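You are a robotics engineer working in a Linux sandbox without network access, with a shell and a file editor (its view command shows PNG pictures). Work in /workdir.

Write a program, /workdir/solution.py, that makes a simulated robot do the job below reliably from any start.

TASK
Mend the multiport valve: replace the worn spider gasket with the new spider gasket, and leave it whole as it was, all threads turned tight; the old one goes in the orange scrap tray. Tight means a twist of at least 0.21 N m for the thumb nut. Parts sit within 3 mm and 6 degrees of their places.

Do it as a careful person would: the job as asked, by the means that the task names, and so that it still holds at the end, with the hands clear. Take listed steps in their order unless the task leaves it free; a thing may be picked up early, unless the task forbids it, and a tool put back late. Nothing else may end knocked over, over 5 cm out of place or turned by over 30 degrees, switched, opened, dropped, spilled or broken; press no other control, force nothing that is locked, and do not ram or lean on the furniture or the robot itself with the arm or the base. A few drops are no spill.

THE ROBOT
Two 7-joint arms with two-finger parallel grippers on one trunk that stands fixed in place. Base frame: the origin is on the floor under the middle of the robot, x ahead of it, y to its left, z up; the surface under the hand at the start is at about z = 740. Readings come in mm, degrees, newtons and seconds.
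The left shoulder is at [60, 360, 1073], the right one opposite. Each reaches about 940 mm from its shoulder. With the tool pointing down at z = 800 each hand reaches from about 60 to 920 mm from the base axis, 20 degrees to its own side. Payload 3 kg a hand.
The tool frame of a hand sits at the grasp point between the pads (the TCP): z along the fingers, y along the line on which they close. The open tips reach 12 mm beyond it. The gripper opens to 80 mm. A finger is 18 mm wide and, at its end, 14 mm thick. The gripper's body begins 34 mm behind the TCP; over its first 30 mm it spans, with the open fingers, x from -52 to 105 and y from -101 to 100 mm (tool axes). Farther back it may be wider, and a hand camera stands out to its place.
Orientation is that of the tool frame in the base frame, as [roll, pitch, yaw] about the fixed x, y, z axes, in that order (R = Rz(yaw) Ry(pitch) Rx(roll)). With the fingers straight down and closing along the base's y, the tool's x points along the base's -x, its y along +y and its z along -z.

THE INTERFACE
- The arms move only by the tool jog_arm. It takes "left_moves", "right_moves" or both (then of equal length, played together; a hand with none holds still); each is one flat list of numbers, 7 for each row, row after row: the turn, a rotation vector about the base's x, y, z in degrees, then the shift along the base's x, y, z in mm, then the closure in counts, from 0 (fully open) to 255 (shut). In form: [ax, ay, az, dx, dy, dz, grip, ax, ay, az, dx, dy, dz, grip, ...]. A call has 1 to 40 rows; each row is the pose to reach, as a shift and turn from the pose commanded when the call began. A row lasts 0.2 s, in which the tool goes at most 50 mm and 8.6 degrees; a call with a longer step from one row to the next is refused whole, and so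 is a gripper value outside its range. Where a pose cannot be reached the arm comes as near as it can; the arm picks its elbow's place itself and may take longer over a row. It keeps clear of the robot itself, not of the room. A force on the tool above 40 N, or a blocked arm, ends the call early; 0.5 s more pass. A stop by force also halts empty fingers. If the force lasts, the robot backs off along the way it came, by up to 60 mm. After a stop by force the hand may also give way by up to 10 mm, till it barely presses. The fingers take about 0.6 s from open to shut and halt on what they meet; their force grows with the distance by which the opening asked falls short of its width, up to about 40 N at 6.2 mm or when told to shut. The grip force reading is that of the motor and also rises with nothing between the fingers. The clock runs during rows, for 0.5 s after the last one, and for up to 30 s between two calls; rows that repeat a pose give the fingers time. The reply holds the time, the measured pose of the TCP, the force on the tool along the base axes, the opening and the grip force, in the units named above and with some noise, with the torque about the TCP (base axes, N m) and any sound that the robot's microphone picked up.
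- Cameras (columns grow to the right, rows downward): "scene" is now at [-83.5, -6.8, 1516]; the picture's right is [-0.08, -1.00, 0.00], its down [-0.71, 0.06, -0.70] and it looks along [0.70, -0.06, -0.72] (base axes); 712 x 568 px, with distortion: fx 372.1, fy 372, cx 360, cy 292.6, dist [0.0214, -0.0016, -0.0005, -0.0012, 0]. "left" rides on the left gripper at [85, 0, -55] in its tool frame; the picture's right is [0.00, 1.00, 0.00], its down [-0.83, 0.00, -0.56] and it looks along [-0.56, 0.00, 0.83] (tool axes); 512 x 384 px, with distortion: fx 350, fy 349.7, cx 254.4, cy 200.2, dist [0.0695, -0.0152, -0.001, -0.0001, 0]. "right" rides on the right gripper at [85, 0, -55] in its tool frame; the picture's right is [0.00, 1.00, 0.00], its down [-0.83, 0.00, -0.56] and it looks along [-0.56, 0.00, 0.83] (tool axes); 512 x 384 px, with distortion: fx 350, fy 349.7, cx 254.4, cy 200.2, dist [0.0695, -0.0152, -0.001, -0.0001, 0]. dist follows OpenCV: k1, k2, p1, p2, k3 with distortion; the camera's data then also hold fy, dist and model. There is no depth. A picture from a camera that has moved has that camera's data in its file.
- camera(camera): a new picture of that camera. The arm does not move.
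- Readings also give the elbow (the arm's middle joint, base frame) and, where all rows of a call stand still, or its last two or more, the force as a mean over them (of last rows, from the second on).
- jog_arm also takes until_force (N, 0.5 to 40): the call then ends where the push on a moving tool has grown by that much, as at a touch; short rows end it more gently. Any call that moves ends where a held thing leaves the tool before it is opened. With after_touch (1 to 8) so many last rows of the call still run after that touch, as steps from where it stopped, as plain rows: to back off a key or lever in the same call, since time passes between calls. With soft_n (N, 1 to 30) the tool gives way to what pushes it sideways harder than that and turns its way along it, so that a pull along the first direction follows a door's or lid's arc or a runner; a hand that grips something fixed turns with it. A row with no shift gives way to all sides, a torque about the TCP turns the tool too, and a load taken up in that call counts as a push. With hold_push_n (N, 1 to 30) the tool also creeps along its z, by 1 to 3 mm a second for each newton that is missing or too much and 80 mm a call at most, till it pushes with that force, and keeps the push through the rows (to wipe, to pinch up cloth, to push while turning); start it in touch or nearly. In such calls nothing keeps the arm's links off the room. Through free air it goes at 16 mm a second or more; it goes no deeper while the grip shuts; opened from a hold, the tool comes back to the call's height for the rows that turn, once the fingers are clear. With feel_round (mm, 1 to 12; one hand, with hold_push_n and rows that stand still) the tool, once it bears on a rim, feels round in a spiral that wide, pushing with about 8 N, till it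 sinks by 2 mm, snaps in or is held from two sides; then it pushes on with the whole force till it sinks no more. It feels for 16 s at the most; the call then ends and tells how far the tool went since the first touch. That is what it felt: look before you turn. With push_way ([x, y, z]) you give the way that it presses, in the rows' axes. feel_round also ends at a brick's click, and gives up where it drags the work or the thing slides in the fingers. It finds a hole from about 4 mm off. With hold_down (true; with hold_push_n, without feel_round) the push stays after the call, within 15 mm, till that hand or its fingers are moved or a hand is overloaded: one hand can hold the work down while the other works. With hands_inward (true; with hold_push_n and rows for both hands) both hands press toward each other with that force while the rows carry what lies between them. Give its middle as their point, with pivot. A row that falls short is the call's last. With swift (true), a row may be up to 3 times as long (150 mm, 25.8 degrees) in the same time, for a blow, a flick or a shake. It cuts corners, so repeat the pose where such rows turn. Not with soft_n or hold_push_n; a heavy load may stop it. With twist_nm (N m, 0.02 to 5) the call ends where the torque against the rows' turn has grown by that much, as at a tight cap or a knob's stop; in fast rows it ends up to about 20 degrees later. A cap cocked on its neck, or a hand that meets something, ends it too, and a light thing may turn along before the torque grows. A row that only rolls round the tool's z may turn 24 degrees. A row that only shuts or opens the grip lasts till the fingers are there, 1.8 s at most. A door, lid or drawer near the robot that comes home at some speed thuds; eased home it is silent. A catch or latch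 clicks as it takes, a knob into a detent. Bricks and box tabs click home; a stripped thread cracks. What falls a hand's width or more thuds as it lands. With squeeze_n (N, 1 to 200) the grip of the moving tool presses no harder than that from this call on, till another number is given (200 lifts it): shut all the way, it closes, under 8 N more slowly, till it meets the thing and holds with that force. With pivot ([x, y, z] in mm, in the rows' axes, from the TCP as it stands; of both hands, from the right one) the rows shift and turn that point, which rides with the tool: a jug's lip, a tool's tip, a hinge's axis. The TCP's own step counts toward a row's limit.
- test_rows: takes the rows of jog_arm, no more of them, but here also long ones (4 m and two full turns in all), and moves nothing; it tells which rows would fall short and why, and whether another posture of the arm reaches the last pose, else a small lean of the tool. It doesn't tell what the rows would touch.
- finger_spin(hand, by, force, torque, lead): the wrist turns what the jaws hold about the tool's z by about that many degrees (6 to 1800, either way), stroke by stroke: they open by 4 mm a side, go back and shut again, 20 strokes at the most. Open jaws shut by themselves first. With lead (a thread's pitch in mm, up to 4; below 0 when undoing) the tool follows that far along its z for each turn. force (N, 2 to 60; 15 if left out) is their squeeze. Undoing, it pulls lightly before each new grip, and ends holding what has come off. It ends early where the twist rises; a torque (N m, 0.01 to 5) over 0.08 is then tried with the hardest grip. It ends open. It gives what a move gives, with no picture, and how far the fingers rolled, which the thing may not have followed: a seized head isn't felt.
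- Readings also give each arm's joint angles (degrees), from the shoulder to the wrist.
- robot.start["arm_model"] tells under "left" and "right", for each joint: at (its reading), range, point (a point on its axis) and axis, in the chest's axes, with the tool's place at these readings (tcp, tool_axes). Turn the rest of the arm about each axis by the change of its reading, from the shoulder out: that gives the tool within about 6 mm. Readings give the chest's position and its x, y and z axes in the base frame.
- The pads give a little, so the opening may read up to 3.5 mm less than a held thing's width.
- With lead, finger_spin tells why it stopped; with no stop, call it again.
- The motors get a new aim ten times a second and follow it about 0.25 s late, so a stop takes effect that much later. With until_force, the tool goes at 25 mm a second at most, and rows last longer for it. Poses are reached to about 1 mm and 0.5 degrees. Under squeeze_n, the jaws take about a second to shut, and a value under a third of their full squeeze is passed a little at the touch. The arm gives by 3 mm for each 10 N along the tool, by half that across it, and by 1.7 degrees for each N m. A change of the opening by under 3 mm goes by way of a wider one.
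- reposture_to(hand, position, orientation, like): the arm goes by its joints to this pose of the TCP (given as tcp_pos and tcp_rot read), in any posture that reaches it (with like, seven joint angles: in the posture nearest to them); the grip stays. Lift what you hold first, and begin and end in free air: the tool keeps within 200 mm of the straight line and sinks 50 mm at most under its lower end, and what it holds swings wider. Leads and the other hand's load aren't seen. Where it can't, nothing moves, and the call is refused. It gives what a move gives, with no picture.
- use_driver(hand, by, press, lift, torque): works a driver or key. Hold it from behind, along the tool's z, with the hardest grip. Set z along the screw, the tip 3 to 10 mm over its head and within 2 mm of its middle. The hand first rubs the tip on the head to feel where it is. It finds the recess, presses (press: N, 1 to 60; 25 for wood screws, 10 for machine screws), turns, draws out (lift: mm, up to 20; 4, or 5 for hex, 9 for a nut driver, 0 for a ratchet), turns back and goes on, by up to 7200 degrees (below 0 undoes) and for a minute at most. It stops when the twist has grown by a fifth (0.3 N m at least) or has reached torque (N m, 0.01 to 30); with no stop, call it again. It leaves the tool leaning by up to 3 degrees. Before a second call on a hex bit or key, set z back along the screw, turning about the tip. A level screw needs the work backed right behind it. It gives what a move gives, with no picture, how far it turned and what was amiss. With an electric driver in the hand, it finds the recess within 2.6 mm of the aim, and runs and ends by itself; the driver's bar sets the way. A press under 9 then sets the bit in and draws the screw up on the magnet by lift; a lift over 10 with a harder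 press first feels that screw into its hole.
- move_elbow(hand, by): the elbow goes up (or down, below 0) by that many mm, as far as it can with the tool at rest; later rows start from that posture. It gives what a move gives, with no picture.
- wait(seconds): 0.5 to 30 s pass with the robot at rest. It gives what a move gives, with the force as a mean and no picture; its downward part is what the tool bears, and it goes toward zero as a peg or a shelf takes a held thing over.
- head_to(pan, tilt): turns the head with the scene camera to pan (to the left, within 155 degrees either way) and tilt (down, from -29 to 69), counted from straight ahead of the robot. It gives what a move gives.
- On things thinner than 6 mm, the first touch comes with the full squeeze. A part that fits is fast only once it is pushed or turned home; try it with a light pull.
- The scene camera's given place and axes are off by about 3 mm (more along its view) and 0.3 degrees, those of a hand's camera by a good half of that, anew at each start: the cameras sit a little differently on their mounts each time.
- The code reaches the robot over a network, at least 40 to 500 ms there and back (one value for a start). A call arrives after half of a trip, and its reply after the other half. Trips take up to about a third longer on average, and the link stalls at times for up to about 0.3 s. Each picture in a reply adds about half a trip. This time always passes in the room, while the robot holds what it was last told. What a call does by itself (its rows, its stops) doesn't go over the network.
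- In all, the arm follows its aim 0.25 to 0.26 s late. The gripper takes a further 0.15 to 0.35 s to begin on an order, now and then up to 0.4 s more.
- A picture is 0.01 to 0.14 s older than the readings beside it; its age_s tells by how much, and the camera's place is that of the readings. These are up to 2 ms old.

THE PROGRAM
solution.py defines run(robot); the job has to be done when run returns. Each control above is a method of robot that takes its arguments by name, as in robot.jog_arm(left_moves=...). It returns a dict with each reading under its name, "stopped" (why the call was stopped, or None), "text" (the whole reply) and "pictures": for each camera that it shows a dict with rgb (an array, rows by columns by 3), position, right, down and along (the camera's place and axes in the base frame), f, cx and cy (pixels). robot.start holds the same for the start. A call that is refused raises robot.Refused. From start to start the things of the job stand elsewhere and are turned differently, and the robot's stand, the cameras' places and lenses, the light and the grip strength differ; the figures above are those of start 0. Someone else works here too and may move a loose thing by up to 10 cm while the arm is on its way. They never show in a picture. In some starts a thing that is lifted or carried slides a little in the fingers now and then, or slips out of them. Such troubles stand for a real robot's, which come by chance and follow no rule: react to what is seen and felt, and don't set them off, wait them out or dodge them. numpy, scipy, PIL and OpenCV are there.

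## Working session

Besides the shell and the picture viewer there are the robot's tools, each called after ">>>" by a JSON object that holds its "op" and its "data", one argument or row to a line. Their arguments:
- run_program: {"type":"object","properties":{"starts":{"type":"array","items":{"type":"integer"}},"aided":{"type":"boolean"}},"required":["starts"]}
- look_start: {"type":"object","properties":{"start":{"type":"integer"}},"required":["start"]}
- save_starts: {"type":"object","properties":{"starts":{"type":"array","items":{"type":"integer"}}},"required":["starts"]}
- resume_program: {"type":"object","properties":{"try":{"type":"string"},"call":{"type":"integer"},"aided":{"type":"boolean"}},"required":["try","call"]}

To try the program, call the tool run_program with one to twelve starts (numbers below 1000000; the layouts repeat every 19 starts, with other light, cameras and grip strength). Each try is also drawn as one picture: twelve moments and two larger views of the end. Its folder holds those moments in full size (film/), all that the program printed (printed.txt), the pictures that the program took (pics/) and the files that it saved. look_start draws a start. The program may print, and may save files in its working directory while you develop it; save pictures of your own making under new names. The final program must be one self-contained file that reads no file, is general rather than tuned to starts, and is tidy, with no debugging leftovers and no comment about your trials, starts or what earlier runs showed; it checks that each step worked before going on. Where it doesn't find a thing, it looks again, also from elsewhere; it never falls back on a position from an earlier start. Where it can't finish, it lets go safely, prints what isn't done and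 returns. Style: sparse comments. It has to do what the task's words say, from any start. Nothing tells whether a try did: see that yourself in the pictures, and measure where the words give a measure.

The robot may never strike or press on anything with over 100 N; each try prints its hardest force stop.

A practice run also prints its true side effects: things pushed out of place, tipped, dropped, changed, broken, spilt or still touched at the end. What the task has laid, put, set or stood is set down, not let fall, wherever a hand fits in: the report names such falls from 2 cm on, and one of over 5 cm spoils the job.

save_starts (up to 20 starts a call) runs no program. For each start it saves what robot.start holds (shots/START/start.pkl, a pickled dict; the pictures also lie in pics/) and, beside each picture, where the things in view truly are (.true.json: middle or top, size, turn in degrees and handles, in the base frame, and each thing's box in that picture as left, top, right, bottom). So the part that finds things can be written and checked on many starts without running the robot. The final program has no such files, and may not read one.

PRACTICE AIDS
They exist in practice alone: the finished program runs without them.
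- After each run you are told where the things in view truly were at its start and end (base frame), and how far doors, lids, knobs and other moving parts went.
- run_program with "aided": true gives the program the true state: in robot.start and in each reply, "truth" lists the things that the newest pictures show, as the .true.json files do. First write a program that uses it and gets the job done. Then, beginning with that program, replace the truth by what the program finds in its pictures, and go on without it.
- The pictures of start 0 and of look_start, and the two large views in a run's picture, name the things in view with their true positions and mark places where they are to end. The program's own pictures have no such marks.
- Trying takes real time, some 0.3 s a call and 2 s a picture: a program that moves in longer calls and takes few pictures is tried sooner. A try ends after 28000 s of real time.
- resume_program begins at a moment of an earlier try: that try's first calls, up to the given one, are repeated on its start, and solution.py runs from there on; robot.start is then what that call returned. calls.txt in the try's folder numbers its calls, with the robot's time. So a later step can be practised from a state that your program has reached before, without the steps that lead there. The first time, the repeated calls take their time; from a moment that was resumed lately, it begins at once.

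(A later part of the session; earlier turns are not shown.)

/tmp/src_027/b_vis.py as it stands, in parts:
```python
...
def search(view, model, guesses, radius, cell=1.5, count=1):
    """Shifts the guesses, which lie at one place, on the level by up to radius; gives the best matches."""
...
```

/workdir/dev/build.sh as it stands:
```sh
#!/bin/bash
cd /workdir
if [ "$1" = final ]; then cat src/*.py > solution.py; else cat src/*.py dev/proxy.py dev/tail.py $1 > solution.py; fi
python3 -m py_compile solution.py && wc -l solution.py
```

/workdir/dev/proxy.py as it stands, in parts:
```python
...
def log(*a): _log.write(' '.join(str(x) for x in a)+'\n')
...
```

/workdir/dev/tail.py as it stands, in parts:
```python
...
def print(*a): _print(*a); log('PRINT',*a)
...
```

```bash
cd /workdir && cat dev/proxy.py dev/tail.py dev/x3.py dev/ev.sh dev/off.py dev/w25.py; ls runs | tail -5
```

```text
# ---- practice logging (not part of the program)
_log=open('log.txt','w',buffering=1)
np.set_printoptions(precision=2,suppress=True,linewidth=220)
def log(*a): _log.write(' '.join(str(x) for x in a)+'\n')
def show(T): return 'None' if T is None else f'{T[:3,3]} yaw {yaw_of(T):.1f} tilt {tilt_of(T):.1f}'
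class Proxy:
    def __init__(s,r): s._r=r; s.start=r.start; s.Refused=r.Refused; s.n=0; s.truth=r.start.get('truth',[]); s.t=0; s.w=None
    def __getattr__(s,name):
        f=getattr(s._r,name)
        def call(**kw):
            try: rep=f(**kw)
            except s.Refused as e:
                log('REFUSED',name,e); raise
            s.n+=1
            if name=='test_rows':
                log(f'#{s.n} test_rows',rep['text'][:200]); return rep
            s.t=rep.get('time',s.t)
            sides=[d for d in ('left','right') if d+'_moves' in kw or d in (kw.get('camera'),kw.get('hand'))]
            opt={k:(len(v)//7 if k.endswith('moves') else v) for k,v in kw.items()}
            line=f"#{s.n} {s.t:.1f} {name[:3]} "+','.join(f'{k[:7]}={v}' for k,v in opt.items())
            for d in sides:
                if name!='camera': line+=f" p{rep[d+'_tcp_pos']} r{rep[d+'_tcp_rot']} F{rep[d+'_wrist_force']} Mz{rep[d+'_moment'][2]} w{rep[d+'_grip_width']} g{rep[d+'_grasp_force']} j7 {rep[d+'_joint angles'][6]}".replace(', ',' ')
            log(line)
            if 'left_grip_width' in rep: s.w={d:rep[d+'_grip_width'] for d in ('left','right')}
            ex=[l for l in rep['text'].split('\n') if l.strip() and not l.startswith(('left_','right_','time','chest','head pan','stops so far','left joints allow','right joints allow'))]
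            if ex and name!='camera': log('     >>',' | '.join(ex)[:170])
            if name=='camera' and 'truth' in rep:
                s.truth=rep['truth']
                import json
                open('truth.txt','a').write(json.dumps({'n':s.n,'truth':rep['truth'],'w':s.w})+'\n')
            return rep
        return call
    def tell(s,*names):
        for o in s.truth:
            if any(n in o['name'] for n in names) and 'centre' in o: log('   T',o['name'],o['centre'],'yaw',o['yaw'],'tilt',o['tilt'],o['foot_top_z'])
import traceback,functools,pickle,json
_run=run
def _tell(robot,part,pose=None):
    key={'thumb':'thumb nut','worn':'worn','new':'new spider','scrap':'orange'}.get(part.name.split()[0],part.name)
    pose=part.pose if pose is None else pose
    c=[o for o in robot.truth if key in o['name'] and 'centre' in o]
    if not c or pose is None: return ''
    off={'handle':(-36,0,12),'cover':(16,0,23.5),'rotor':(0,0,42),'thumb':(0,0,17),'scrap':(0,0,12.5)}.get(part.name.split()[0],(0,0,3.5))
    e=apply(pose,off); o=min(c,key=lambda o:np.linalg.norm(e-o['centre']))
    return f" | est-true {e-o['centre']} dyaw {wrap(yaw_of(pose)-o['yaw']-90,part.symmetry):.1f} true {o['centre']} yaw {o['yaw']+90} tilt {o['tilt']}"
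def _wrap(cls,name,after=None):
    f=getattr(cls,name)
    @functools.wraps(f)
    def g(self,*a,**k):
        names=[x.name for x in a if isinstance(x,Thing)]
        if after is None: log('==',name,*names)
        try: r=f(self,*a,**k)
        except (Mishap,Impasse) as m:
            if not getattr(m,'logged',0): log('!! MISHAP in',name,m); m.logged=1
            raise
        if after: after(self,r,*a)
        return r
    setattr(cls,name,g)
for n in ('take_off','put_on','scrap','take','seat','set_down','unscrew','screw','rescue','lay','free_hand','find'): _wrap(Job,n)
_wrap(Job,'calibrate',lambda s,r,arm,*a: log('-- calibrate',arm.side,show(r),'q',round(_q[-1],2),'mount',json.dumps(list(arm.mount))))
_wrap(Job,'locate',lambda s,r,arm,t,*a: log('-- locate',t.name,show(t.pose),_tell(s.robot,t)))
_wrap(Job,'find',lambda s,r,t: log('-- found',t.name,show(t.pose),'axis',t.pose[:3,2],_tell(s.robot,t)))
_wrap(Job,'reach_for',lambda s,r,t: log('-- reach_for',t.name,show(t.pose),'q',np.round(_q[-2:],2),_tell(s.robot,t)))
_wrap(Job,'vacancy',lambda s,r,t: log('-- vacancy',t.name,show(r)))
_wrap(Job,'stands_twist',lambda s,r,arm,t,*a: log('-- twist',r,t.turned))
_wrap(Job,'first_reached',lambda s,r,arm,o: log('-- option',arm.side,r and (round(r[0]),arm.aim(r[1]),len(r)>2 and lean_of(r[2]))))
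def _regard(s,r,arm):
    t=arm.load; nom=t.nominal; D=inv(t.grip)@nom
    log('-- regard',t.name,'slide',D[:3,3],Rotation.from_matrix(D[:3,:3]).as_rotvec(degrees=True),'q',np.round(_q[-8:],2),_tell(s.robot,t,arm.tool@inv(t.grip)))
_wrap(Job,'regard',_regard)
_wrap(Job,'choose_grip',lambda s,r,t: setattr(t,'nominal',t.grip))
_wrap(Job,'sink',lambda s,r,arm,t,T: log('-- sink',t.name,r,'off',arm.tool[:3,3]-T[:3,3]))
_wrap(Job,'spot',lambda s,r,v,t,g: log('-- spot',t.name,show(r),'q',np.round(_q[-4:],2)))
_wrap(Part,'lies_at',lambda s,r,g: log('-- lies_at',s.name,r,show(inv(g)@s.pose),'q',round(_q[-1],2),_tell(_robot[0],s)))
_fit=fit; _q=[0]; _robot=[]
def fit(*a,**k):
    r=_fit(*a,**k); _q.append(r[1]); return r
_ff=fit_freely
def fit_freely(views,part,pose):
    r=_ff(views,part,pose)
    if len(views)>1: log('   pair',part.middle(r[0]),f'tilt {tilt_of(r[0]):.0f} q {r[1]:.2f}')
    return r
_si=sightings
def sightings(*a):
    r=sorted(_si(*a),key=lambda m:-m[1]); log('-- sightings',*[f'{a[1].middle(T).round()} t{tilt_of(T):.0f} q{q:.2f};' for T,q in r[:5]]); return r
_print=print
def print(*a): _print(*a); log('PRINT',*a)
def run(robot):
    _robot.append(Proxy(robot))
    try: _run(_robot[0])
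    except Exception:
        log(traceback.format_exc()); raise

# checkpoints
import io,base64,zlib
RESUME=None
class _P(pickle.Pickler):
    def persistent_id(s,o):
        if isinstance(o,Proxy): return 'robot'
        if isinstance(o,type) and o.__name__ in globals() and o.__module__==Job.__module__: return 'C'+o.__name__
def _dump(job):
    for a in (job.left,job.right): a.reply={k:v for k,v in a.reply.items() if k not in('pictures','arm_model')}
    d=dict(job.__dict__); d['steps']=[(f.__name__,p) for f,p in job.steps]
    with open(f'state{job.robot.n}.pkl','wb') as f: _P(f).dump(d)
def _load(job,data):
    class U(pickle.Unpickler):
        def persistent_load(s,k): return job.robot if k=='robot' else globals()[k[1:]]
    job.__dict__.update(U(io.BytesIO(data)).load()); job.steps=[(getattr(job,f),p) for f,p in job.steps]
_persist,_prepare,_init=Job.persist,Job.prepare,Job.__init__
def _pe(s,tries,action,*a):
    if action.__name__=='attempt': log('== CHECKPOINT',14-len(s.steps),'call',s.robot.n); _dump(s)
    return _persist(s,tries,action,*a)
def _prep(s):
    if RESUME is None: _prepare(s)
def _in(s,robot):
    if RESUME is None: return _init(s,robot)
    s.robot=robot; robot.n=RESUME[0]; _load(s,zlib.decompress(base64.b64decode(RESUME[1])))
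Job.persist,Job.prepare,Job.__init__=_pe,_prep,_in

# practice only: let go of the load now and then, to exercise the recovery
_play=Arm.play; _rng=[]; _dropped={}
RATE=0.007; SEED=3
def _pl(self,rows,**options):
    if not _rng: _rng.append(np.random.default_rng([SEED,int(abs(self.robot.start['left_tcp_pos'][0])*10)]))
    rng=_rng[0]; part=self.load
    if part and 'hold_push_n' not in options and _dropped.get(part.name,0)<2 and rng.random()<RATE*len(rows):
        k=int(rng.integers(len(rows))); _dropped[part.name]=_dropped.get(part.name,0)+1
        log('** FUMBLE',part.name,'row',k,'of',len(rows),'at',rows[min(k+2,len(rows)-1)][0],options)
        cut=rows[:k]+[(p,y,l,part.width+7) for p,y,l,_ in rows[k:k+3]]
        rest=rows[k+3:] or rows[-1:]; rows=cut+[cut[-1]]*3+[(*cut[-1][:3],0)]*2
        self.load=None
        ok=_play(self,rows,**options)
        if not ok: _play(self,self.leg([],jaws=0,rest=2))
        self.load=part
        if self.opening<0.5*part.width: raise Mishap(f'the {self.unload().name} has slipped out')
        log('** still held'); return ok and _play(self,rest,**options)
    return _play(self,rows,**options)
Arm.play=_pl
#!/bin/bash
grep -v '^#\|^     >>\|   pair' /workdir/runs/$1/log.txt | grep "MISHAP\|DROP\|FUMBLE\|found\|option\|RECOV\|still held${2:+\|$2}" | sed 's/np.float64//g;s/array//g;s/\(\.[0-9]\)[0-9]\{4,\}\(e-[0-9]*\)\?/\1/g;s/  */ /g' | uniq | cut -c1-190
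import sys,pickle,glob,json,time,io
import numpy as np
np.set_printoptions(precision=1,suppress=True,linewidth=200)
for f in sorted(glob.glob('/workdir/src/*.py')): exec(compile(open(f).read(),f,'exec'))
def load(run,call):
    job=Job.__new__(Job); job.robot=None
    class U(pickle.Unpickler):
        def persistent_load(s,k): return None if k=='robot' else globals()[k[1:]]
    job.__dict__.update(U(open(f'/workdir/runs/{run}/state{call}.pkl','rb')).load()); return job
def show(T): return f'{T[:3,3]} yaw {yaw_of(T):.1f} tilt {tilt_of(T):.1f} axis {T[:3,2].round(2).tolist()}'
def posed(p,axis,yaw=0):
    axis=np.array(axis,float); axis/=np.linalg.norm(axis); v=np.cross(UP,axis); a=np.degrees(np.arccos(axis[2]))
    v=v/np.linalg.norm(v)*a if np.linalg.norm(v)>1e-9 else np.array([a,0,0.])
    return nudge([*p,*v])@pose_at(0,yaw)
def trial(job,part,depth=0):
    for arm in job.nearest(part,part.pose[:3,3]):
        t=time.time(); o=sorted(job.pickups(arm,part),key=lambda o:-o[0])
        print(' '*depth,arm.side,len(o),'pickups',round(time.time()-t,1),'s')
        if o: break
    else: return
    for m,T,g in o[:3]: print(' '*depth,'   ',round(m),arm.aim(T),'tip',round(lean_of(g)))
    _,T,part.grip=o[0]; arm.p,arm.yaw,arm.lean=arm.aim(raised(T,30)); arm.load=part
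    t=time.time(); o=sorted(job.setdowns(arm,part),key=lambda o:-o[0]); print(' '*depth,len(o),'setdowns',round(time.time()-t,1),'s')
    for m,T in o[:2]: print(' '*depth,'   ',round(m),arm.aim(T),show(T@inv(part.grip)))
    arm.load=None
    if o:
        part.pose=o[0][1]@inv(part.grip)
        return tilt_of(part.pose)
exec(open('/workdir/dev/off.py').read())
def state(run,step): return load(run,[int(l.split()[-1]) for l in open(f'/workdir/runs/{run}/log.txt') if l.startswith(f'== CHECKPOINT {step} ')][0])
def plot(job,extra=[],out='/workdir/dev/m.png'):
    im=np.full((700,1700,3),255,np.uint8); uv=lambda p:(int(850-p[1]),int(1150-p[0]))
    for p in job.places: cv2.circle(im,uv(p),2,(150,220,150),-1)
    for x,y,r,t in job.posts()[1:]: cv2.circle(im,uv((x,y)),int(r),(0,0,0),1)
    for a in (job.left,job.right): cv2.circle(im,uv(a.shoulder),785,(255,0,0),1)
    for p in extra: cv2.circle(im,uv(p),3,(0,0,255),-1)
    cv2.imwrite(out,im)
if __name__=='__main__':
    job=state('028_start316',5); plot(job)
    p=job.rotor
    for arm in (job.right,job.left):
        p.arm=arm; m,p.pose,p.grip=job.best_grip(p); print(arm.side,m,lean_of(p.grip))
        try: print(show(job.vacancy(p)))
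        except Mishap as e: print(e)
028_start312
028_start316
028_start317
028_start318
028_start319
```

```bash
cd /workdir && dev/build.sh final && ls runs | sed 's/_.*//' | uniq -c | tr '\n' ' '; echo; for r in runs/02[5-8]_*; do n=$(basename $r); grep -B8 "has slipped out" $r/log.txt | awk -v n=$n 'BEGIN{f=0} /FUMBLE/{f=1} /^#/{l=$0} /MISHAP.*slipped/{ if(!f) print n, substr($0,1,80), "|", substr(l,1,170); f=0} /^--$/{f=0}'; done
```

```text
1453 solution.py
      1 002       1 003       1 004       1 005       1 006       1 007       1 008       6 009       1 010       1 011       1 012       4 013       4 014       4 015       8 016       4 017       4 018       1 019       1 020       4 021       4 022       4 023       1 024       4 025       4 026      12 027      12 028 
025_start1 !! MISHAP in set_down the thumb nut 1 has slipped out | #56 181.1 jog right_m=19 p[591.2 110.4 916.7] r[180.0 0.1 149.8] F[1.3 1.2 -1.0] Mz-0.01 w0.1 g19.8 j7 77.0
026_start24 !! MISHAP in set_down the thumb nut 3 has slipped out | #158 501.0 jog right_m=25 p[738.7 -431.4 813.5] r[179.8 0.0 -180.0] F[-0.3 0.1 -0.8] Mz0.01 w0.1 g27.2 j7 -9.6
026_start24 !! MISHAP in seat the thumb nut 2 has slipped out | #512 1406.9 jog left_mo=26 p[718.4 149.6 901.3] r[180.0 0.0 125.9] F[0.9 -0.9 0.4] Mz0.03 w0.0 g26.6 j7 -28.3
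027_start114 !! MISHAP in seat the rotor has slipped out | #191 534.7 jog right_m=19 p[680.3 -110.7 932.2] r[-179.7 0.0 -90.2] F[-0.6 0.2 -3.0] Mz-0.03 w7.3 g33.1 j7 -53.3
027_start114 !! MISHAP in seat the rotor has slipped out | #211 595.2 jog right_m=5,until_f=6 p[681.5 -110.0 914.9] r[179.7 0.0 -89.6] F[-0.4 0.6 -2.3] Mz-0.02 w7.4 g33.3 j7 -51.9
027_start121 !! MISHAP in set_down the thumb nut 2 has slipped out | #101 335.5 jog left_mo=31 p[658.8 -130.7 814.5] r[179.8 0.2 -150.0] F[-0.7 -0.4 -0.2] Mz0.02 w0.0 g20.3 j7 70.4
027_start121 !! MISHAP in seat the rotor has slipped out | #265 764.0 jog left_mo=36 p[740.1 575.6 870.1] r[-179.8 0.0 90.7] F[1.0 -0.8 0.7] Mz0.0 w0.0 g26.4 j7 -84.9
027_start126 !! MISHAP in set_down the rotor has slipped out | #153 499.3 jog right_m=37 p[764.4 -515.5 891.4] r[-180.0 -0.1 -89.9] F[0.1 -0.6 1.0] Mz0.02 w0.1 g27.5 j7 -91.7
027_start126 !! MISHAP in seat the thumb nut 2 has slipped out | #342 987.4 jog left_mo=25 p[742.5 97.1 820.7] r[-179.9 -0.1 119.9] F[-0.8 -0.9 1.4] Mz-0.02 w0.0 g22.0 j7 -22.2
027_start129 !! MISHAP in seat the thumb nut 3 has slipped out | #225 682.7 jog right_m=27 p[780.9 -259.4 840.8] r[-179.8 0.2 -158.0] F[-0.6 0.4 0.6] Mz0.01 w0.0 g21.4 j7 -7.8
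027_start130 !! MISHAP in seat the rotor has slipped out | #184 615.0 jog right_m=35 p[729.5 -111.3 931.9] r[-179.8 0.3 -90.1] F[0.8 -0.1 -2.3] Mz0.06 w7.5 g42.0 j7 -55.0
027_start132 !! MISHAP in set_down the thumb nut 2 has slipped out | #82 274.9 jog left_mo=6,until_f=6 p[651.6 115.0 792.9] r[-180.0 -1.2 119.9] F[-0.3 0.2 0.4] Mz-0.01 w0.0 g22.0 j7 -26.5
028_start305 !! MISHAP in set_down the thumb nut 1 has slipped out | #58 196.5 jog right_m=21 p[693.7 56.8 901.0] r[-179.8 -0.1 -143.8] F[0.3 0.3 -0.7] Mz0.01 w0.0 g20.6 j7 6.0
028_start305 !! MISHAP in set_down the cover has slipped out | #198 702.6 jog right_m=40 p[740.0 -669.0 830.9] r[180.0 0.0 -179.6] F[0.2 1.1 0.9] Mz-0.03 w0.1 g25.9 j7 -30.3
028_start305 !! MISHAP in take the new gasket has slipped out | #261 857.4 jog right_m=4,until_f=15 p[660.4 -425.3 792.2] r[-179.9 0.1 144.4] F[-0.5 0.4 0.2] Mz-0.03 w0.0 g26.7 j7 28.9
028_start308 !! MISHAP in take the cover has slipped out | #231 742.1 jog right_m=12,until_f=15 p[779.7 -110.1 921.1] r[-179.9 -0.3 -179.8] F[0.6 0.2 -0.3] Mz0.02 w0.0 g34.5 j7 29.8
028_start309 !! MISHAP in seat the thumb nut 3 has slipped out | #341 1068.8 jog right_m=33 p[736.1 -302.5 809.6] r[-179.9 -0.1 -169.2] F[-0.3 1.3 0.8] Mz0.02 w0.1 g23.2 j7 -4.4
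028_start311 !! MISHAP in set_down the thumb nut 3 has slipped out | #151 535.3 jog right_m=29 p[750.5 -140.6 816.9] r[180.0 -0.2 149.9] F[-1.0 -0.6 -0.7] Mz-0.01 w0.0 g26.1 j7 45.3
028_start318 !! MISHAP in set_down the thumb nut 2 has slipped out | #81 287.2 jog left_mo=24 p[668.0 -42.7 890.5] r[-179.6 0.2 127.4] F[1.0 0.9 -0.6] Mz0.04 w0.1 g18.3 j7 -16.3
028_start319 !! MISHAP in set_down the thumb nut 2 has slipped out | #80 280.4 jog left_mo=25 p[716.2 17.2 889.8] r[-179.6 0.0 137.8] F[0.5 0.4 0.3] Mz-0.03 w0.0 g24.5 j7 -10.0
028_start319 !! MISHAP in seat the cover has slipped out | #240 692.7 jog right_m=34 p[698.7 -619.0 826.6] r[-179.7 -0.1 -179.4] F[-0.5 0.5 0.7] Mz0.02 w0.0 g30.1 j7 -19.3
028_start319 !! MISHAP in seat the thumb nut 1 has slipped out | #405 1133.5 jog right_m=40 p[743.1 -595.6 789.4] r[180.0 0.2 155.5] F[-0.3 -0.1 -1.5] Mz0.01 w0.2 g22.6 j7 18.9
```

```bash
cd /workdir && sed -n '/CHECKPOINT 1 /,/CHECKPOINT 2 /p' runs/027_start114/log.txt | cut -c1-200 | awk 'NR<12 || /set_down/ || f {print} /set_down/{f=1}' ; sed -n '/CHECKPOINT 10 /,/== screw/p' runs/027_start114/log.txt | cut -c1-200
```

```text
== CHECKPOINT 1 call 40
== take_off thumb nut 1
#41 98.6 jog right_m=14 p[772.2 -110.9 899.3] r[-180.0 0.1 179.9] F[0.4 -0.1 1.1] Mz0.01 w40.6 g0.0 j7 23.1
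#42 99.6 jog right_m=2 p[774.2 -110.9 899.3] r[-180.0 0.1 179.9] F[0.3 0.0 -0.2] Mz0.01 w40.6 g0.0 j7 23.0
#43 100.5 jog right_m=2 p[773.2 -110.9 898.5] r[-180.0 0.1 179.9] F[-0.5 0.0 0.2] Mz0.02 w40.6 g0.1 j7 23.1
#44 102.9 jog right_m=9,until_f=5 p[772.3 -110.4 867.1] r[-180.0 0.1 179.9] F[-0.6 0.3 0.7] Mz-0.02 w40.6 g0.1 j7 23.3
-- reach_for thumb nut 1 [ 773.05 -110.58  843.2 ] yaw -0.0 tilt 0.0 q [1. 1.] 
-- vacancy thumb nut 1 [ 771.05 -300.56  740.2 ] yaw -0.0 tilt 0.0
== take thumb nut 1
#45 104.2 jog right_m=2 p[772.8 -110.3 867.3] r[179.9 -0.3 179.9] F[0.6 0.4 1.9] Mz0.01 w29.0 g33.1 j7 23.2
== unscrew thumb nut 1
== set_down
#57 174.4 jog right_m=24 p[770.9 -301.3 814.0] r[179.8 -0.2 180.0] F[-0.3 0.2 -1.0] Mz-0.02 w28.5 g33.1 j7 9.5
#58 174.4 cam camera=right
-- regard thumb nut 1 slide [-1.16 -0.35 -0.08] [ 0.01 -0.36  0.  ] q [0.95 0.95 0.95 0.95 0.94 0.95 0.95 0.95] 
#59 176.4 jog right_m=6,until_f=6 p[770.1 -299.5 793.9] r[179.8 -0.7 180.0] F[-0.4 -0.4 -0.9] Mz-0.04 w28.5 g33.2 j7 9.6
#60 177.4 jog right_m=2 p[768.9 -300.3 794.0] r[-179.7 -0.2 180.0] F[1.2 0.4 -0.3] Mz-0.01 w28.5 g33.0 j7 10.0
#61 178.3 jog right_m=2 p[769.9 -300.6 793.6] r[179.8 -0.2 -180.0] F[0.2 0.0 -0.9] Mz0.0 w28.5 g32.9 j7 9.6
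#62 181.2 jog right_m=14,until_f=3.5 p[770.3 -299.9 764.0] r[179.8 -0.2 -180.0] F[0.4 0.3 0.3] Mz0.0 w28.5 g33.2 j7 9.7
     >> stopped in row 11 (right hand): the force on the tool changed by as much as was asked; the commanded pose now lies on the row's line, as far along as the tool got
#63 182.6 jog right_m=2 p[770.3 -300.2 763.9] r[-179.7 -0.2 -180.0] F[0.6 0.1 0.3] Mz0.02 w40.1 g0.0 j7 10.1
#64 183.9 jog right_m=4 p[770.4 -300.4 795.9] r[-179.7 -0.2 -180.0] F[0.1 -0.4 -0.9] Mz0.02 w40.1 g0.1 j7 9.9
== CHECKPOINT 2 call 64
== CHECKPOINT 10 call 254
== put_on thumb nut 3
#255 710.4 jog right_m=13 p[725.2 -379.6 889.4] r[179.8 0.1 178.5] F[0.5 -0.5 1.1] Mz0.03 w79.6 g0.1 j7 9.1
#256 710.4 cam camera=right
-- spot thumb nut 3 [ 770.32 -379.35  740.17] yaw 18.0 tilt 0.0 q [1.   0.99 0.33 0.19]
-- locate thumb nut 3 [ 770.32 -379.35  740.17] yaw 18.0 tilt 0.0 
#257 712.8 jog right_m=7 p[768.7 -381.2 796.1] r[180.0 0.2 168.2] F[-0.9 -0.1 0.3] Mz0.01 w40.7 g0.1 j7 19.1
#258 712.8 cam camera=right
#259 713.8 jog right_m=2 p[771.3 -378.4 796.6] r[180.0 0.2 168.2] F[-0.8 -0.2 0.7] Mz0.05 w40.7 g0.1 j7 19.2
#260 714.8 jog right_m=2 p[770.4 -379.4 796.5] r[-179.9 -0.3 167.7] F[-0.3 0.1 0.6] Mz-0.05 w40.7 g0.0 j7 19.5
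#261 717.1 jog right_m=9,until_f=5 p[771.3 -378.2 763.9] r[-179.9 -0.3 167.7] F[0.1 0.3 -0.3] Mz0.03 w40.7 g0.1 j7 19.7
-- reach_for thumb nut 3 [ 770.5  -379.29  740.23] yaw -12.0 tilt 0.0 q [0.91 0.94] 
== take thumb nut 3
#262 718.5 jog right_m=2 p[771.2 -378.3 764.2] r[-179.9 -0.3 167.7] F[1.5 0.4 -0.2] Mz0.01 w29.3 g32.2 j7 19.7
#263 719.9 jog right_m=4,until_f=15 p[770.7 -378.9 782.9] r[-179.9 -0.3 167.7] F[0.3 -0.6 -0.1] Mz0.03 w29.3 g33.0 j7 19.5
== seat thumb nut 3
#264 725.9 jog right_m=27 p[628.6 -185.1 896.2] r[-179.9 -0.4 -120.5] F[1.0 -0.2 -0.7] Mz0.01 w29.3 g33.2 j7 -26.3
#265 725.9 cam camera=right
-- regard thumb nut 3 slide [-0.97 -0.26  1.08] [ 0.03  0.78 -0.  ] q [1.   1.   1.   1.   1.   0.05 1.   0.98] 
#266 727.8 jog right_m=5,until_f=6 p[628.7 -185.8 877.3] r[-179.9 0.7 -120.5] F[-0.2 -0.6 -0.3] Mz0.02 w29.3 g32.5 j7 -25.8
#267 728.8 jog right_m=2 p[627.0 -187.0 878.9] r[-179.9 0.7 -120.0] F[-0.3 0.0 -0.5] Mz-0.03 w29.3 g32.8 j7 -26.5
#268 729.7 jog right_m=2 p[626.9 -186.3 878.7] r[180.0 0.7 -120.0] F[-0.5 -0.6 -0.6] Mz0.0 w29.3 g32.7 j7 -26.4
#269 731.4 jog right_m=8,until_f=5 p[627.9 -185.3 872.4] r[180.0 0.7 -120.0] F[0.5 0.3 1.3] Mz-0.01 w29.3 g32.8 j7 -26.0
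     >> stopped in row 6 (right hand): the force on the tool changed by as much as was asked; the commanded pose now lies on the row's line, as far along as the tool got
#270 737.9 jog right_m=3,hold_pu=9,feel_ro=4,push_wa=[0, 0, -1] p[627.9 -184.2 867.7] r[179.7 0.6 -119.5] F[-0.5 -0.5 0.7] Mz-0.03 w29.3 g33.9 j7 -26.4
     >> the right tool went since the first touch: [0.0, 0.0, 0.0] | stopped in row 3 (right hand): it sank and bears again, or is held from two sides; the commanded pose is now 
#271 739.1 jog right_m=3,until_f=5 p[627.9 -184.2 867.7] r[179.7 0.6 -119.5] F[0.2 -0.1 -0.6] Mz-0.04 w29.3 g33.5 j7 -26.4
     >> stopped in row 3 (right hand): the force on the tool changed by as much as was asked; the commanded pose now lies on the row's line, as far along as the tool got
-- sink thumb nut 3 True off [ 0.36  2.41 -0.57]
#272 740.4 jog right_m=2 p[627.7 -184.1 867.7] r[-179.7 0.8 -119.5] F[-0.7 0.2 0.4] Mz0.0 w42.2 g0.2 j7 -26.0
== screw thumb nut 3
```

```bash
cd /workdir && dev/ev.sh 028_start311 'CHECKPOINT\|PRINT' | tail -22; dev/ev.sh 028_start306 'CHECKPOINT\|PRINT' | tail -22; dev/ev.sh 028_start309 'CHECKPOINT\|PRINT' | tail -8
```

```text
PRINT Trouble: the hands cannot get at the thumb nut 3.
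-- found thumb nut 3 [864.36 -75.03 748.85] yaw 11.7 tilt 74.0 axis [-0.92 -0.27 0.28] | est-true [0.67 0.42 0.54] dyaw 8.7 true [848.0, -80.0, 753.0] yaw 183.0 tilt 75
-- option right None
-- option left None
!! MISHAP in rescue the hands cannot get at the thumb nut 3
PRINT Trouble: the hands cannot get at the thumb nut 3.
-- found thumb nut 3 [864.58 -75.35 748.69] yaw 10.7 tilt 74.3 axis [-0.93 -0.26 0.27] | est-true [0.81 0.27 0.3 ] dyaw 7.7 true [848.0, -80.0, 753.0] yaw 183.0 tilt 75
-- option right None
-- option left None
!! MISHAP in rescue the hands cannot get at the thumb nut 3
PRINT Trouble: the hands cannot get at the thumb nut 3.
-- found thumb nut 3 [864.49 -75.62 749.18] yaw 10.6 tilt 74.8 axis [-0.93 -0.25 0.26] | est-true [0.63 0.18 0.65] dyaw 7.6 true [848.0, -80.0, 753.0] yaw 183.0 tilt 75
-- option right None
-- option left None
!! MISHAP in rescue the hands cannot get at the thumb nut 3
PRINT Trouble: the hands cannot get at the thumb nut 3.
-- found thumb nut 3 [864.2 -75.07 749.4 ] yaw 11.0 tilt 74.0 axis [-0.92 -0.27 0.28] | est-true [0.5 0.41 1.09] dyaw 8.0 true [848.0, -80.0, 753.0] yaw 183.0 tilt 75
-- option right None
-- option left None
!! MISHAP in rescue the hands cannot get at the thumb nut 3
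PRINT Trouble: the hands cannot get at the thumb nut 3.
PRINT Stopped: the trouble keeps coming back. Not done: take off the thumb nut 3, take off the cover, take off the rotor, scrap the worn gasket, put on the new gasket, put on the rotor, put 
PRINT Trouble: the hands cannot get at the worn gasket.
-- found worn gasket [758.31 14.28 777.51] yaw 120.2 tilt 36.7 axis [0.27 0.54 0.8 ] | est-true [-0.76 0.16 1.32] dyaw -7.8 true [760.0, 16.0, 779.0] yaw -16.0 tilt 37
-- option left None
-- option right None
!! MISHAP in rescue the hands cannot get at the worn gasket
PRINT Trouble: the hands cannot get at the worn gasket.
-- found worn gasket [758.34 14.05 777.67] yaw 120.2 tilt 36.7 axis [0.27 0.54 0.8 ] | est-true [-0.73 -0.07 1.48] dyaw -7.8 true [760.0, 16.0, 779.0] yaw -16.0 tilt 37
-- option left None
-- option right None
!! MISHAP in rescue the hands cannot get at the worn gasket
PRINT Trouble: the hands cannot get at the worn gasket.
-- found worn gasket [758.29 14.4 777.47] yaw 120.2 tilt 36.8 axis [0.27 0.53 0.8 ] | est-true [-0.77 0.27 1.27] dyaw -7.8 true [760.0, 16.0, 779.0] yaw -16.0 tilt 37
-- option left None
-- option right None
!! MISHAP in rescue the hands cannot get at the worn gasket
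PRINT Trouble: the hands cannot get at the worn gasket.
-- found worn gasket [758.2 14.16 777.68] yaw 120.2 tilt 36.8 axis [0.27 0.54 0.8 ] | est-true [-0.86 0.03 1.48] dyaw -7.8 true [760.0, 16.0, 779.0] yaw -16.0 tilt 37
-- option left None
-- option right None
!! MISHAP in rescue the hands cannot get at the worn gasket
PRINT Trouble: the hands cannot get at the worn gasket.
PRINT Stopped: the trouble keeps coming back. Not done: scrap the worn gasket, put on the new gasket, put on the rotor, put on the cover, put on the thumb nut 3, put on the thumb nut 2, put 
!! MISHAP in rescue the hands cannot get at the handle
PRINT Trouble: the hands cannot get at the handle.
-- found handle [788.47 184.85 740.19] yaw -2.0 tilt 1.6 axis [0.02 0.02 1. ] | est-true [-1.26 0.38 0.87] dyaw -0.0 true [754.0, 186.0, 752.0] yaw -2.0 tilt 0
-- option left None
-- option right None
!! MISHAP in rescue the hands cannot get at the handle
PRINT Trouble: the hands cannot get at the handle.
PRINT Stopped: the trouble keeps coming back. Not done: put on the handle.
```

```bash
cd /workdir && for r in runs/02[78]_*; do n=$(basename $r); grep -H "no longer where\|not seen where" $r/log.txt | grep MISHAP | cut -c1-150; done; ls runs/028_start311 | head -30
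```

```text
runs/027_start114/log.txt:!! MISHAP in reach_for the handle is no longer where it was
runs/027_start114/log.txt:!! MISHAP in reach_for the handle is no longer where it was
runs/027_start114/log.txt:!! MISHAP in reach_for the handle is no longer where it was
runs/027_start117/log.txt:!! MISHAP in reach_for the cover is no longer where it was
runs/027_start131/log.txt:!! MISHAP in reach_for the thumb nut 2 is no longer where it was
runs/028_start309/log.txt:!! MISHAP in reach_for the cover is no longer where it was
runs/028_start312/log.txt:!! MISHAP in reach_for the cover is no longer where it was
calls.txt
film
film.png
log.txt
pics
printed.txt
solution.py
state133.pkl
state26.pkl
state38.pkl
state82.pkl
truth.txt
```

```bash
cd /workdir && cat > dev/w26.py <<'E'
import re,glob,sys,numpy as np
rows=[]
for f in sorted(sum([glob.glob(f'/workdir/runs/{a}_*/log.txt') for a in sys.argv[2:]],[])):
    L=open(f).read().split('\n'); V=None
    for i,l in enumerate(L):
        if l.startswith('-- calibrate'):
            V=np.array([float(x) for x in re.search(r'\[(.*?)\]',l).group(1).split()])
        if l.startswith('!! MISHAP') and 'slipped' in l and sys.argv[1] in l and V is not None:
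            j=i
            while not(L[j].startswith('#') and ' p[' in L[j]): j-=1
            p=np.array([float(x) for x in re.search(r' p\[(.*?)\]',L[j]).group(1).split()])
            inj=any('FUMBLE' in x or 'DROP' in x for x in L[max(0,j-5):i])
            q=None
            for m in L[i+1:]:
                if m.startswith('-- found') :
                    t=re.search(r'true \[([^\]]*,[^\]]*)\] yaw \S+ tilt (\S+)',m)
                    if t: q=np.array([float(x) for x in t.group(1).split(',')]); tilt=t.group(2)
                    else:
                        q=np.array([float(x) for x in re.search(r'\[(.*?)\]',m).group(1).split()]); tilt=re.search(r'tilt (\S+)',m).group(1)
                    break
                if 'is not found' in m: break
            rows.append((p[2]-V[2]-24,f"{f.split('/')[-2]:14s} {'inj ' if inj else 'REAL'} {l.split()[3]:9s} h {p[2]-V[2]-24:4.0f} at {np.round(p-V)[:2]} r {np.hypot(*(p-V)[:2]):4.0f} -> "+('LOST' if q is None else f"{np.round(q-V)} d {np.hypot(*(q-p)[:2]):4.0f} tilt {tilt}")))
for _,r in sorted(rows): print(r)
E
python3 dev/w26.py nut 021 022 023 024 025 026 027 028
```

```text
026_start2     inj  take      h   19 at [ -52. -390.] r  393 -> [ -38. -377.   13.] d   19 tilt 74
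023_start6     inj  take      h   21 at [149. 168.] r  225 -> [178. 158.  13.] d   30 tilt 75
026_start24    inj  set_down  h   25 at [ -35. -528.] r  529 -> [ -33. -568.   17.] d   40 tilt 0
028_start319   REAL seat      h   25 at [  14. -486.] r  486 -> [  40. -534.   17.] d   55 tilt 180
026_start2     inj  lay       h   26 at [ -39. -317.] r  320 -> [ -39. -384.   14.] d   67 tilt 90
028_start319   inj  lay       h   26 at [ -35. -545.] r  546 -> [ -24. -604.   13.] d   60 tilt 74
027_start132   REAL set_down  h   29 at [-28. 176.] r  178 -> [  7. 144.  35.] d   48 tilt 179.2
028_start317   inj  set_down  h   29 at [-41. 242.] r  246 -> [ 15. 216.  17.] d   62 tilt 180
028_start316   inj  set_down  h   32 at [-104. -160.] r  191 -> [-100. -162.   17.] d    4 tilt 0
028_start309   REAL seat      h   45 at [ -43. -342.] r  345 -> [ -42. -414.   17.] d   72 tilt 0
028_start309   inj  lay       h   46 at [ -35. -255.] r  258 -> [-121. -217.   13.] d   94 tilt 74
026_start24    REAL set_down  h   49 at [ -42. -471.] r  473 -> [ -29. -452.   13.] d   22 tilt 75
027_start121   REAL set_down  h   50 at [ -71. -170.] r  184 -> [ -99. -128.    8.] d   50 tilt 72.6
023_start1     inj  set_down  h   50 at [-100.  250.] r  270 -> [-102.  250.   17.] d    2 tilt 0
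026_start22    inj  set_down  h   51 at [ 50. 180.] r  187 -> [ 28. 159.  17.] d   30 tilt 0
023_start6     inj  set_down  h   51 at [-92. 252.] r  268 -> [-91. 252.  17.] d    1 tilt 0
028_start311   REAL set_down  h   53 at [  20. -180.] r  181 -> [ 118. -120.   13.] d  115 tilt 75
028_start308   inj  set_down  h   55 at [ -83. -161.] r  181 -> [ -88. -139.   14.] d   22 tilt 90
028_start310   inj  set_down  h   55 at [  35. -175.] r  178 -> [  34. -173.   17.] d    2 tilt 0
028_start310   inj  set_down  h   55 at [  39. -179.] r  183 -> [  35. -174.   17.] d    6 tilt 0
026_start2     inj  set_down  h   55 at [ -66. -232.] r  241 -> [ -61. -170.   17.] d   62 tilt 0
027_start126   REAL seat      h   56 at [-37. 157.] r  161 -> [-37. 198.   8.] d   42 tilt 73.8
028_start317   inj  set_down  h   75 at [-100.  145.] r  176 -> [-100.  143.   17.] d    3 tilt 0
028_start304   inj  seat      h   75 at [ 53. 191.] r  199 -> [ 59. 197.  17.] d    8 tilt 0
028_start305   inj  set_down  h   75 at [  34. -181.] r  184 -> [  25. -174.   17.] d   12 tilt 0
028_start308   inj  set_down  h   76 at [ -7. 166.] r  166 -> [-13. 154.  17.] d   14 tilt 0
028_start319   inj  seat      h   76 at [  60. -165.] r  176 -> [  56. -194.   17.] d   29 tilt 0
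027_start129   REAL seat      h   77 at [  52. -149.] r  158 -> [  83. -259.   15.] d  114 tilt 84.4
026_start22    inj  seat      h  116 at [  4. 132.] r  132 -> [  5. 135.  17.] d    3 tilt 0
028_start319   inj  seat      h  125 at [   8. -116.] r  117 -> [   9. -144.   13.] d   28 tilt 75
028_start319   REAL set_down  h  126 at [-13. 127.] r  128 -> [-54. 224.  13.] d  105 tilt 75
028_start318   REAL set_down  h  126 at [-13. 116.] r  117 -> LOST
021_start0     REAL lay       h  129 at [85.  1.] r   85 -> [ 92.   0. 120.] d    6 tilt 0
026_start24    inj  seat      h  136 at [ -53. -107.] r  119 -> [ -50. -137.   17.] d   31 tilt 0
028_start308   inj  set_down  h  136 at [ -67. -114.] r  132 -> [-53. -74. 120.] d   42 tilt 0
028_start305   REAL set_down  h  137 at [ 13. 117.] r  117 -> [140. 238.  13.] d  175 tilt 74
026_start24    REAL seat      h  137 at [-62. 110.] r  126 -> [-69. 133.  17.] d   24 tilt 0
025_start1     REAL set_down  h  153 at [-89. 170.] r  192 -> [-46. 292.  13.] d  129 tilt 74
026_start32    inj  set_down  h  156 at [67.  7.] r   67 -> [137. -33.  13.] d   81 tilt 75
023_start9     inj  seat      h  159 at [ -10. -330.] r  330 -> [  -6. -371.   17.] d   41 tilt 0
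023_start9     inj  seat      h  162 at [  -7. -370.] r  370 -> [  -6. -371.   17.] d    1 tilt 0
028_start317   inj  seat      h  163 at [-84.  39.] r   92 -> [-115.   64.   13.] d   39 tilt 75
023_start14    inj  set_down  h  165 at [-51. -75.] r   90 -> [ 119. -220.   17.] d  224 tilt 0
028_start309   inj  seat      h  165 at [-13. -82.] r   83 -> [ 137. -362.   13.] d  318 tilt 74
```

```bash
cd /workdir && cat dev/w24.py; cat dev/mock.py | head -80; nproc
```

```text
exec(open('/workdir/dev/off.py').read())
import re
def prep(run,step):
    call=[int(l.split()[-1]) for l in open(f'/workdir/runs/{run}/log.txt') if l.startswith(f'== CHECKPOINT {step} ')][0]
    job=load(run,call)
    first=load(run,[int(l.split()[-1]) for l in open(f'/workdir/runs/{run}/log.txt') if l.startswith(f'== CHECKPOINT 0 ')][0])
    job.fixtures=np.vstack([first.fixtures[:-1],placed(BOARD_POSTS,first.new.pose)]) if first.fixtures[-1,2]==100 else first.fixtures
    job.board=first.new.pose
    return job
if __name__=='__main__':
    job=prep('027_start129',10); p=job.nuts[2]; p.pose=posed([812,-368.6,754],[.23,.97,.1],0); trial(job,p); trial(job,p)
    rng=np.random.default_rng(int(sys.argv[2]))
    run=sys.argv[1]; job=prep(run,10); p=job.nuts[2]; V=job.valve[:3,3]
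    out=[]
    while len(out)<150:
        c=V+polar(rng.uniform(90,330),rng.uniform(0,360),12)
        if c[0]<V[0]-150 or c[0]>V[0]+200: continue
        ax=polar(np.sin(np.radians(74)),rng.uniform(0,360),np.cos(np.radians(74)))
        P=posed(c-17*ax,ax,rng.uniform(0,30)); posts=job.posts(but=p)[1:]
        pts=apply(P,[(0,0,3),(0,0,17),(0,0,31)]); d=beside(pts,posts)
        hit=(d<np.array([[7],[9],[13]])).any(0)
        if (posts[hit,3]>job.table+8).any(): continue
        if hit.any(): P[2,3]+=posts[hit,3].max()-job.table
        p.pose=P; best=None
        for arm in job.nearest(p,c):
            o=sorted(job.pickups(arm,p),key=lambda o:-o[0])
            if o: best=o[0]; break
        kind='none' if best is None else 'ends' if abs(best[2][2,1])>.5 else 'head'
        out.append((*(c-V)[:2],kind,np.degrees(np.arctan2(ax[1],ax[0]))))
    import collections; print(run,V,collections.Counter(o[2] for o in out))
    print([(round(o[0]),round(o[1]),round(o[3])) for o in out if o[2]=='none'])
# geometry-only dry run: real scene picture, ideal arms, no contacts
import sys,pickle,glob,json,time
import numpy as np
np.set_printoptions(precision=1,suppress=True,linewidth=200)
for f in sorted(glob.glob('/workdir/src/*.py')): exec(compile(open(f).read(),f,'exec'))
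real_search,real_fit=search,fit
class Fake:
    class Refused(Exception): pass
    def __init__(s,n):
        s.start=pickle.load(open(f'/workdir/shots/{n}/start.pkl','rb')); s.r=dict(s.start); s.t=0; s.calls=0; s.pics=0; s.width=0; s.spun=0; s.minspare=99
        s.home=(sorted(glob.glob(f'/workdir/runs/016_start{n}/pics/*scene.png'))+[None,None])[1]
        s.truth={o['name']:o for o in json.load(open(glob.glob(f'/workdir/shots/{n}/pics/*scene.true.json')[0]))['things']}
    def head_to(s,**k): pass
    def camera(s,camera):
        s.pics+=1; p=dict(s.start['pictures'][camera])
        if camera=='scene' and s.home: p=json.load(open(s.home.replace('.png','.json'))); p['rgb']=cv2.imread(s.home)[:,:,::-1].copy()
        if camera!='scene':
            a=getattr(job,camera); C=a.tool@a.eye; p.update(position=C[:3,3],right=C[:3,0],down=C[:3,1],along=C[:3,2])
        return {'pictures':{camera:p}}
    def jog_arm(s,**k):
        side='left' if 'left_moves' in k else 'right'; a=getattr(job,side); rows=np.array(k[side+'_moves']).reshape(-1,7); assert len(rows)<=40
        T0=a.tool; last=T0; stopped=None; s.calls+=1; s.t+=.7+.2*len(rows)
        for r in rows:
            T=np.eye(4); T[:3,:3]=Rotation.from_rotvec(r[:3],degrees=True).as_matrix()@T0[:3,:3]; T[:3,3]=T0[:3,3]+r[3:6]
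            v=Rotation.from_matrix((inv(last)@T)[:3,:3]).as_rotvec(degrees=True); m=3 if k.get('swift') else 1
            assert np.linalg.norm(T[:3,3]-last[:3,3])<=50*m and (np.linalg.norm(v)<=8.6*m or (flat(v)<.01 and abs(v[2])<=24)),(v,k.keys())
            if a.spare(T)<-3: s.minspare=min(s.minspare,a.spare(T))
            if 'twist_nm' in k:
                if s.spun>2100: stopped='twist'; T=last; break
                s.spun+=np.linalg.norm(v)
            last=T
        if k.get('until_force')==4: T[2,3]+=8; stopped='force'
        if k.get('until_force')==3.5: T[2,3]+=10; stopped='force'
        if k.get('until_force')==5 and a.load: T[2,3]+=5; stopped='force'; s.spun=0
        s.r=dict(s.r); s.r[side+'_moment']=[0,0,.4]
        s.r=dict(s.r); s.r[side+'_tcp_pos']=T[:3,3]; s.r[side+'_tcp_rot']=Rotation.from_matrix(T[:3,:3]).as_euler('xyz',degrees=True)
        w=80*(1-rows[-1,6]/255); s.r[side+'_grip_width']=w if w>1 else s.width
        j=list(s.r[side+'_joint angles']); j[6]=a.sign*(a.aim(T)[1]-a.bearing(T[:3,3])); s.r[side+'_joint angles']=j
        s.r['stopped']=stopped; s.r['text']=''
        return s.r
def search(view,model,guesses,radius,cell=1.5,count=1):
    if view.tool is None: return real_search(view,model,guesses,radius,cell,count)
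    if model is VALVE: c=robot.truth['valve cover']['centre']; return [(pose_at([round(c[0]-16,-1),c[1],740]),1)]
    return [(guesses[0],1)]
def fit(views,model,pose,*a,**k):
    return real_fit(views,model,pose,*a,**k) if views[0].tool is None else (pose,.9)
class J(Job):
    def spot(s,view,thing,guess): return guess
    def take(s,part): robot.width=part.width; Job.take(s,part)
    def find(s,part): pass
    def tour(s,arm,pose,stops):
        r=Job.tour(s,arm,pose,stops); tours.append(len(r)); return r
    def choose_grip(s,part):
        Job.choose_grip(s,part); arm=part.arm; p,y,l=arm.aim(part.pose@part.grip)
        if VERB: print('   grip',part.name,arm.side,p,round(y),round(l),round(arm.spare(part.pose@part.grip)))
        if abs(l)>4: spots.append(f'<{part.name[:5]} {l:.0f}>')
    def swing(s,arm,p,lean):
        r=Job.swing(s,arm,p,lean)
        if abs(lean)>4: spots.append(f'swing {r[1]-r[0]:.0f}')
        return r
    def vacancy(s,part):
        t=time.time(); r=Job.vacancy(s,part); parked.append(placed(part.posts,r)); spots.append(f'{part.name[:6]}{(r[:2,3]-s.valve[:2,3]).round()}'); s.tv=max(getattr(s,'tv',0),time.time()-t); return r
VERB=len(sys.argv)==2
import cv2
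ims=[]
for n in map(int,sys.argv[1:]):
    robot=Fake(n); job=J(robot); spots=[]; parked=[]; tours=[]
    try: job.work()
    except Impasse as m: print('FAIL',m)
    print(n,job.valve[:2,3],job.handle.arm.side,tours,'t',round(robot.t),'calls',robot.calls,'pics',robot.pics,'minspare',round(robot.minspare),'plan s',round(getattr(job,'tv',0),1),' '.join(spots),flush=True)
    sc=.6; im=top2(robot,job,sc) if 0 else None
    if robot.home:
        v=View(robot.camera('scene')['pictures']['scene'],job.scene_mount); V=job.valve[:3,3]
        g=lambda n,h:(h-(np.arange(int(n*sc))+.5)/sc)
        Y,X=np.meshgrid(g(1700,850),g(500,270)); P=np.c_[X.ravel(),Y.ravel(),0*X.ravel()]+V
        uv=v.project(P).reshape(X.shape+(2,)).astype(np.float32); im=cv2.remap(v.rgb[:,:,::-1].astype(np.uint8),uv[...,0],uv[...,1],1)
        im[(job.room(P[:,:2])<3).reshape(X.shape)]//=2
        px=lambda x,y:(int((850-y+V[1])*sc),int((270-x+V[0])*sc))
        cv2.circle(im,px(*job.handle.arm.shoulder[:2]),int(785*sc),(0,255,255),1)
        for x,y,r,_ in np.vstack([job.fixtures[1:]]+parked): cv2.circle(im,px(x,y),int(r*sc),(0,255,0),1)
2
```

```bash
cd /workdir && cat > dev/w27.py <<'E'
import re,glob,sys,numpy as np,collections
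D=collections.defaultdict(list)
for f in sorted(sum([glob.glob(f'/workdir/runs/{a}_*/log.txt') for a in sys.argv[1:]],[])):
    for l in open(f):
        if l.startswith('-- regard'):
            name=l.split()[2]; a,b=re.findall(r'\[(.*?)\]',l)[:2]
            D[name].append([float(x) for x in (a+' '+b).split()])
np.set_printoptions(precision=1,suppress=True,linewidth=200)
for k,v in D.items():
    v=np.array(v); print(k,len(v)); 
    big=v[(np.abs(v[:,:3]).max(1)>3)|(np.abs(v[:,3:]).max(1)>3)]
    for r in big: print('    ',r)
E
python3 dev/w27.py 025 026 027 028
```

```text
handle 54
     [ 1.7  0.5 19.1 -0.   0.4  0.6]
     [-0.3  0.3 10.9 -0.  -1.   0.2]
     [ 0.5 -0.5 -3.5 -0.   0.1 -0. ]
     [ -3.5  -0.6  22.    0.  -13.9   0.1]
thumb 158
     [ 0.3 -0.3  7.2  0.  -0.8  0. ]
     [ 0.1  0.4  5.5  0.  -2.  -0. ]
     [-1.5  0.3  6.9  0.1 -1.8 -0. ]
     [ 1.3  0.7  8.3 -0.  -1.2 -0. ]
     [-0.6 -0.6 -3.1  0.  -0.9  0. ]
     [ 4.  -0.   3.9 -0.  -0.  -0. ]
     [-0.   0.5 17.  -0.  -0.2 -0. ]
cover 51
     [ 0.2  0.4  6.8  0.  -0.2  1.8]
     [ 0.1  0.1 11.9 -0.1 -0.2 -0. ]
     [ 0.4 -0.2  7.1 -0.1 -0.2  3.4]
rotor 46
worn 22
     [-1.1 -0.2 -0.1 -0.   4.4  0.2]
     [ 0.5 -0.2 -2.   0.   3.9 -0.1]
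new 27
     [-0.2  0.1  3.9 -0.1  0.2  0.2]
```

```bash
cd /workdir && cat > dev/w28.py <<'E'
import json,glob,sys,numpy as np,re
for d in sorted(sum([glob.glob(f'/workdir/runs/{a}_*') for a in sys.argv[1:]],[])):
    last={}; out=[]
    for l in open(d+'/log.txt'):
        m=re.match(r'-- (vacancy|locate|reach_for|found) (.*?) \[(.*?)\]',l)
        if l.startswith('!! MISHAP') :
            for k in list(last):
                if k in l and 'no longer' not in l: del last[k]
            if 'no longer' in l: out.append('NOLONGER '+l.split(' the ')[1][:8])
        if not m: continue
        k,p=m.group(2),np.array([float(x) for x in m.group(3).split()])
        if m.group(1) in('locate','found') and k in last and np.hypot(*(p-last[k])[:2])>8 and 'worn' not in k: out.append(f'{k} {np.round(p-last[k])[:2]}')
        last[k]=p
    if out: print(d.split('/')[-1],out)
E
python3 dev/w28.py 016 025 026 027 028
```

```text
025_start1 ['thumb nut 1 [ -62. -110.]', 'thumb nut 1 [  7. -22.]', 'thumb nut 1 [   1. -113.]', 'thumb nut 1 [  8. 119.]', 'thumb nut 1 [-21.  18.]', 'thumb nut 1 [ 252. -291.]', 'thumb nut 1 [ -73. -109.]', 'thumb nut 1 [-166.  374.]', 'thumb nut 1 [ 179. -368.]', 'thumb nut 1 [ -88. -490.]', 'thumb nut 1 [-54.  80.]', 'thumb nut 1 [-38. 778.]', 'thumb nut 1 [ 166. -344.]', 'thumb nut 1 [ -8. -30.]', 'thumb nut 1 [ -86. -389.]', 'thumb nut 1 [-30.  -5.]']
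025_start6 ['thumb nut 1 [ 57. 108.]', 'thumb nut 1 [ 44. 353.]', 'thumb nut 1 [ -99. -461.]', 'thumb nut 1 [58. 47.]']
025_start9 ['thumb nut 1 [  1. 703.]', 'thumb nut 1 [  34. -596.]', 'thumb nut 1 [-43. -26.]', 'thumb nut 1 [  5. -82.]', 'thumb nut 1 [-52. 574.]', 'thumb nut 1 [  74. -478.]', 'thumb nut 1 [-22. -96.]']
026_start2 ['thumb nut 1 [ -9. 151.]']
026_start22 ['new gasket [-49. 328.]', 'new gasket [  49. -171.]', 'thumb nut 2 [  6. 516.]', 'thumb nut 1 [-19.  -6.]']
026_start24 ['thumb nut 3 [  11. -120.]', 'new gasket [-16. 316.]', 'rotor [-96. 348.]', 'rotor [-27. 569.]', 'thumb nut 3 [  12. -422.]']
027_start114 ['new gasket [ 21. 386.]', 'NOLONGER handle i', 'NOLONGER handle i', 'NOLONGER handle i']
027_start117 ['new gasket [ 18. 375.]', 'NOLONGER cover is', 'cover [-56. -50.]']
027_start118 ['new gasket [-34. 275.]']
027_start121 ['thumb nut 2 [ 70. 342.]', 'thumb nut 2 [-19.  -4.]', 'new gasket [ 43. 362.]']
027_start122 ['new gasket [-56. 290.]']
027_start124 ['new gasket [-62. 444.]']
027_start125 ['new gasket [-86. 388.]']
027_start126 ['rotor [ -48. -248.]', 'new gasket [ -3. 265.]', 'thumb nut 2 [34. 34.]', 'thumb nut 2 [-22. -11.]']
027_start129 ['new gasket [-31. 310.]']
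027_start130 ['new gasket [-48. 382.]', 'handle [ 72. -11.]', 'handle [-99.  -3.]']
027_start131 ['new gasket [-71. 437.]', 'NOLONGER thumb nu', 'thumb nut 2 [ 76. -23.]', 'thumb nut 2 [-159.  430.]']
027_start132 ['thumb nut 2 [-3. 50.]', 'thumb nut 2 [-30.  17.]', 'new gasket [ 19. 311.]']
028_start304 ['cover [-22.  32.]', 'new gasket [ 21. 385.]', 'handle [  61. -228.]']
028_start305 ['thumb nut 1 [-187.  -45.]', 'thumb nut 1 [-20.   7.]', 'new gasket [ -6. 383.]', 'cover [   2. -413.]']
028_start308 ['thumb nut 3 [  71. -330.]', 'thumb nut 3 [-44.  -2.]']
028_start309 ['cover [-68.  59.]', 'NOLONGER cover is', 'cover [-23.  21.]', 'new gasket [-17. 315.]', 'thumb nut 1 [-15.  70.]']
028_start310 ['cover [-46.  65.]', 'new gasket [-157.  329.]']
028_start312 ['NOLONGER cover is', 'cover [-38.  36.]']
028_start317 ['thumb nut 2 [-60. 420.]', 'thumb nut 2 [44. 33.]', 'thumb nut 2 [-27. -10.]', 'thumb nut 2 [-16. -12.]', 'new gasket [-58. 362.]', 'thumb nut 1 [ 107. -307.]', 'thumb nut 1 [-28.  22.]']
028_start319 ['thumb nut 2 [ 38. 419.]', 'new gasket [-30. 310.]', 'thumb nut 3 [ -38. -372.]', 'thumb nut 3 [-32.  -2.]', 'thumb nut 1 [-62. -50.]', 'thumb nut 1 [ 4. 41.]', 'thumb nut 1 [ 8. 63.]']
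```

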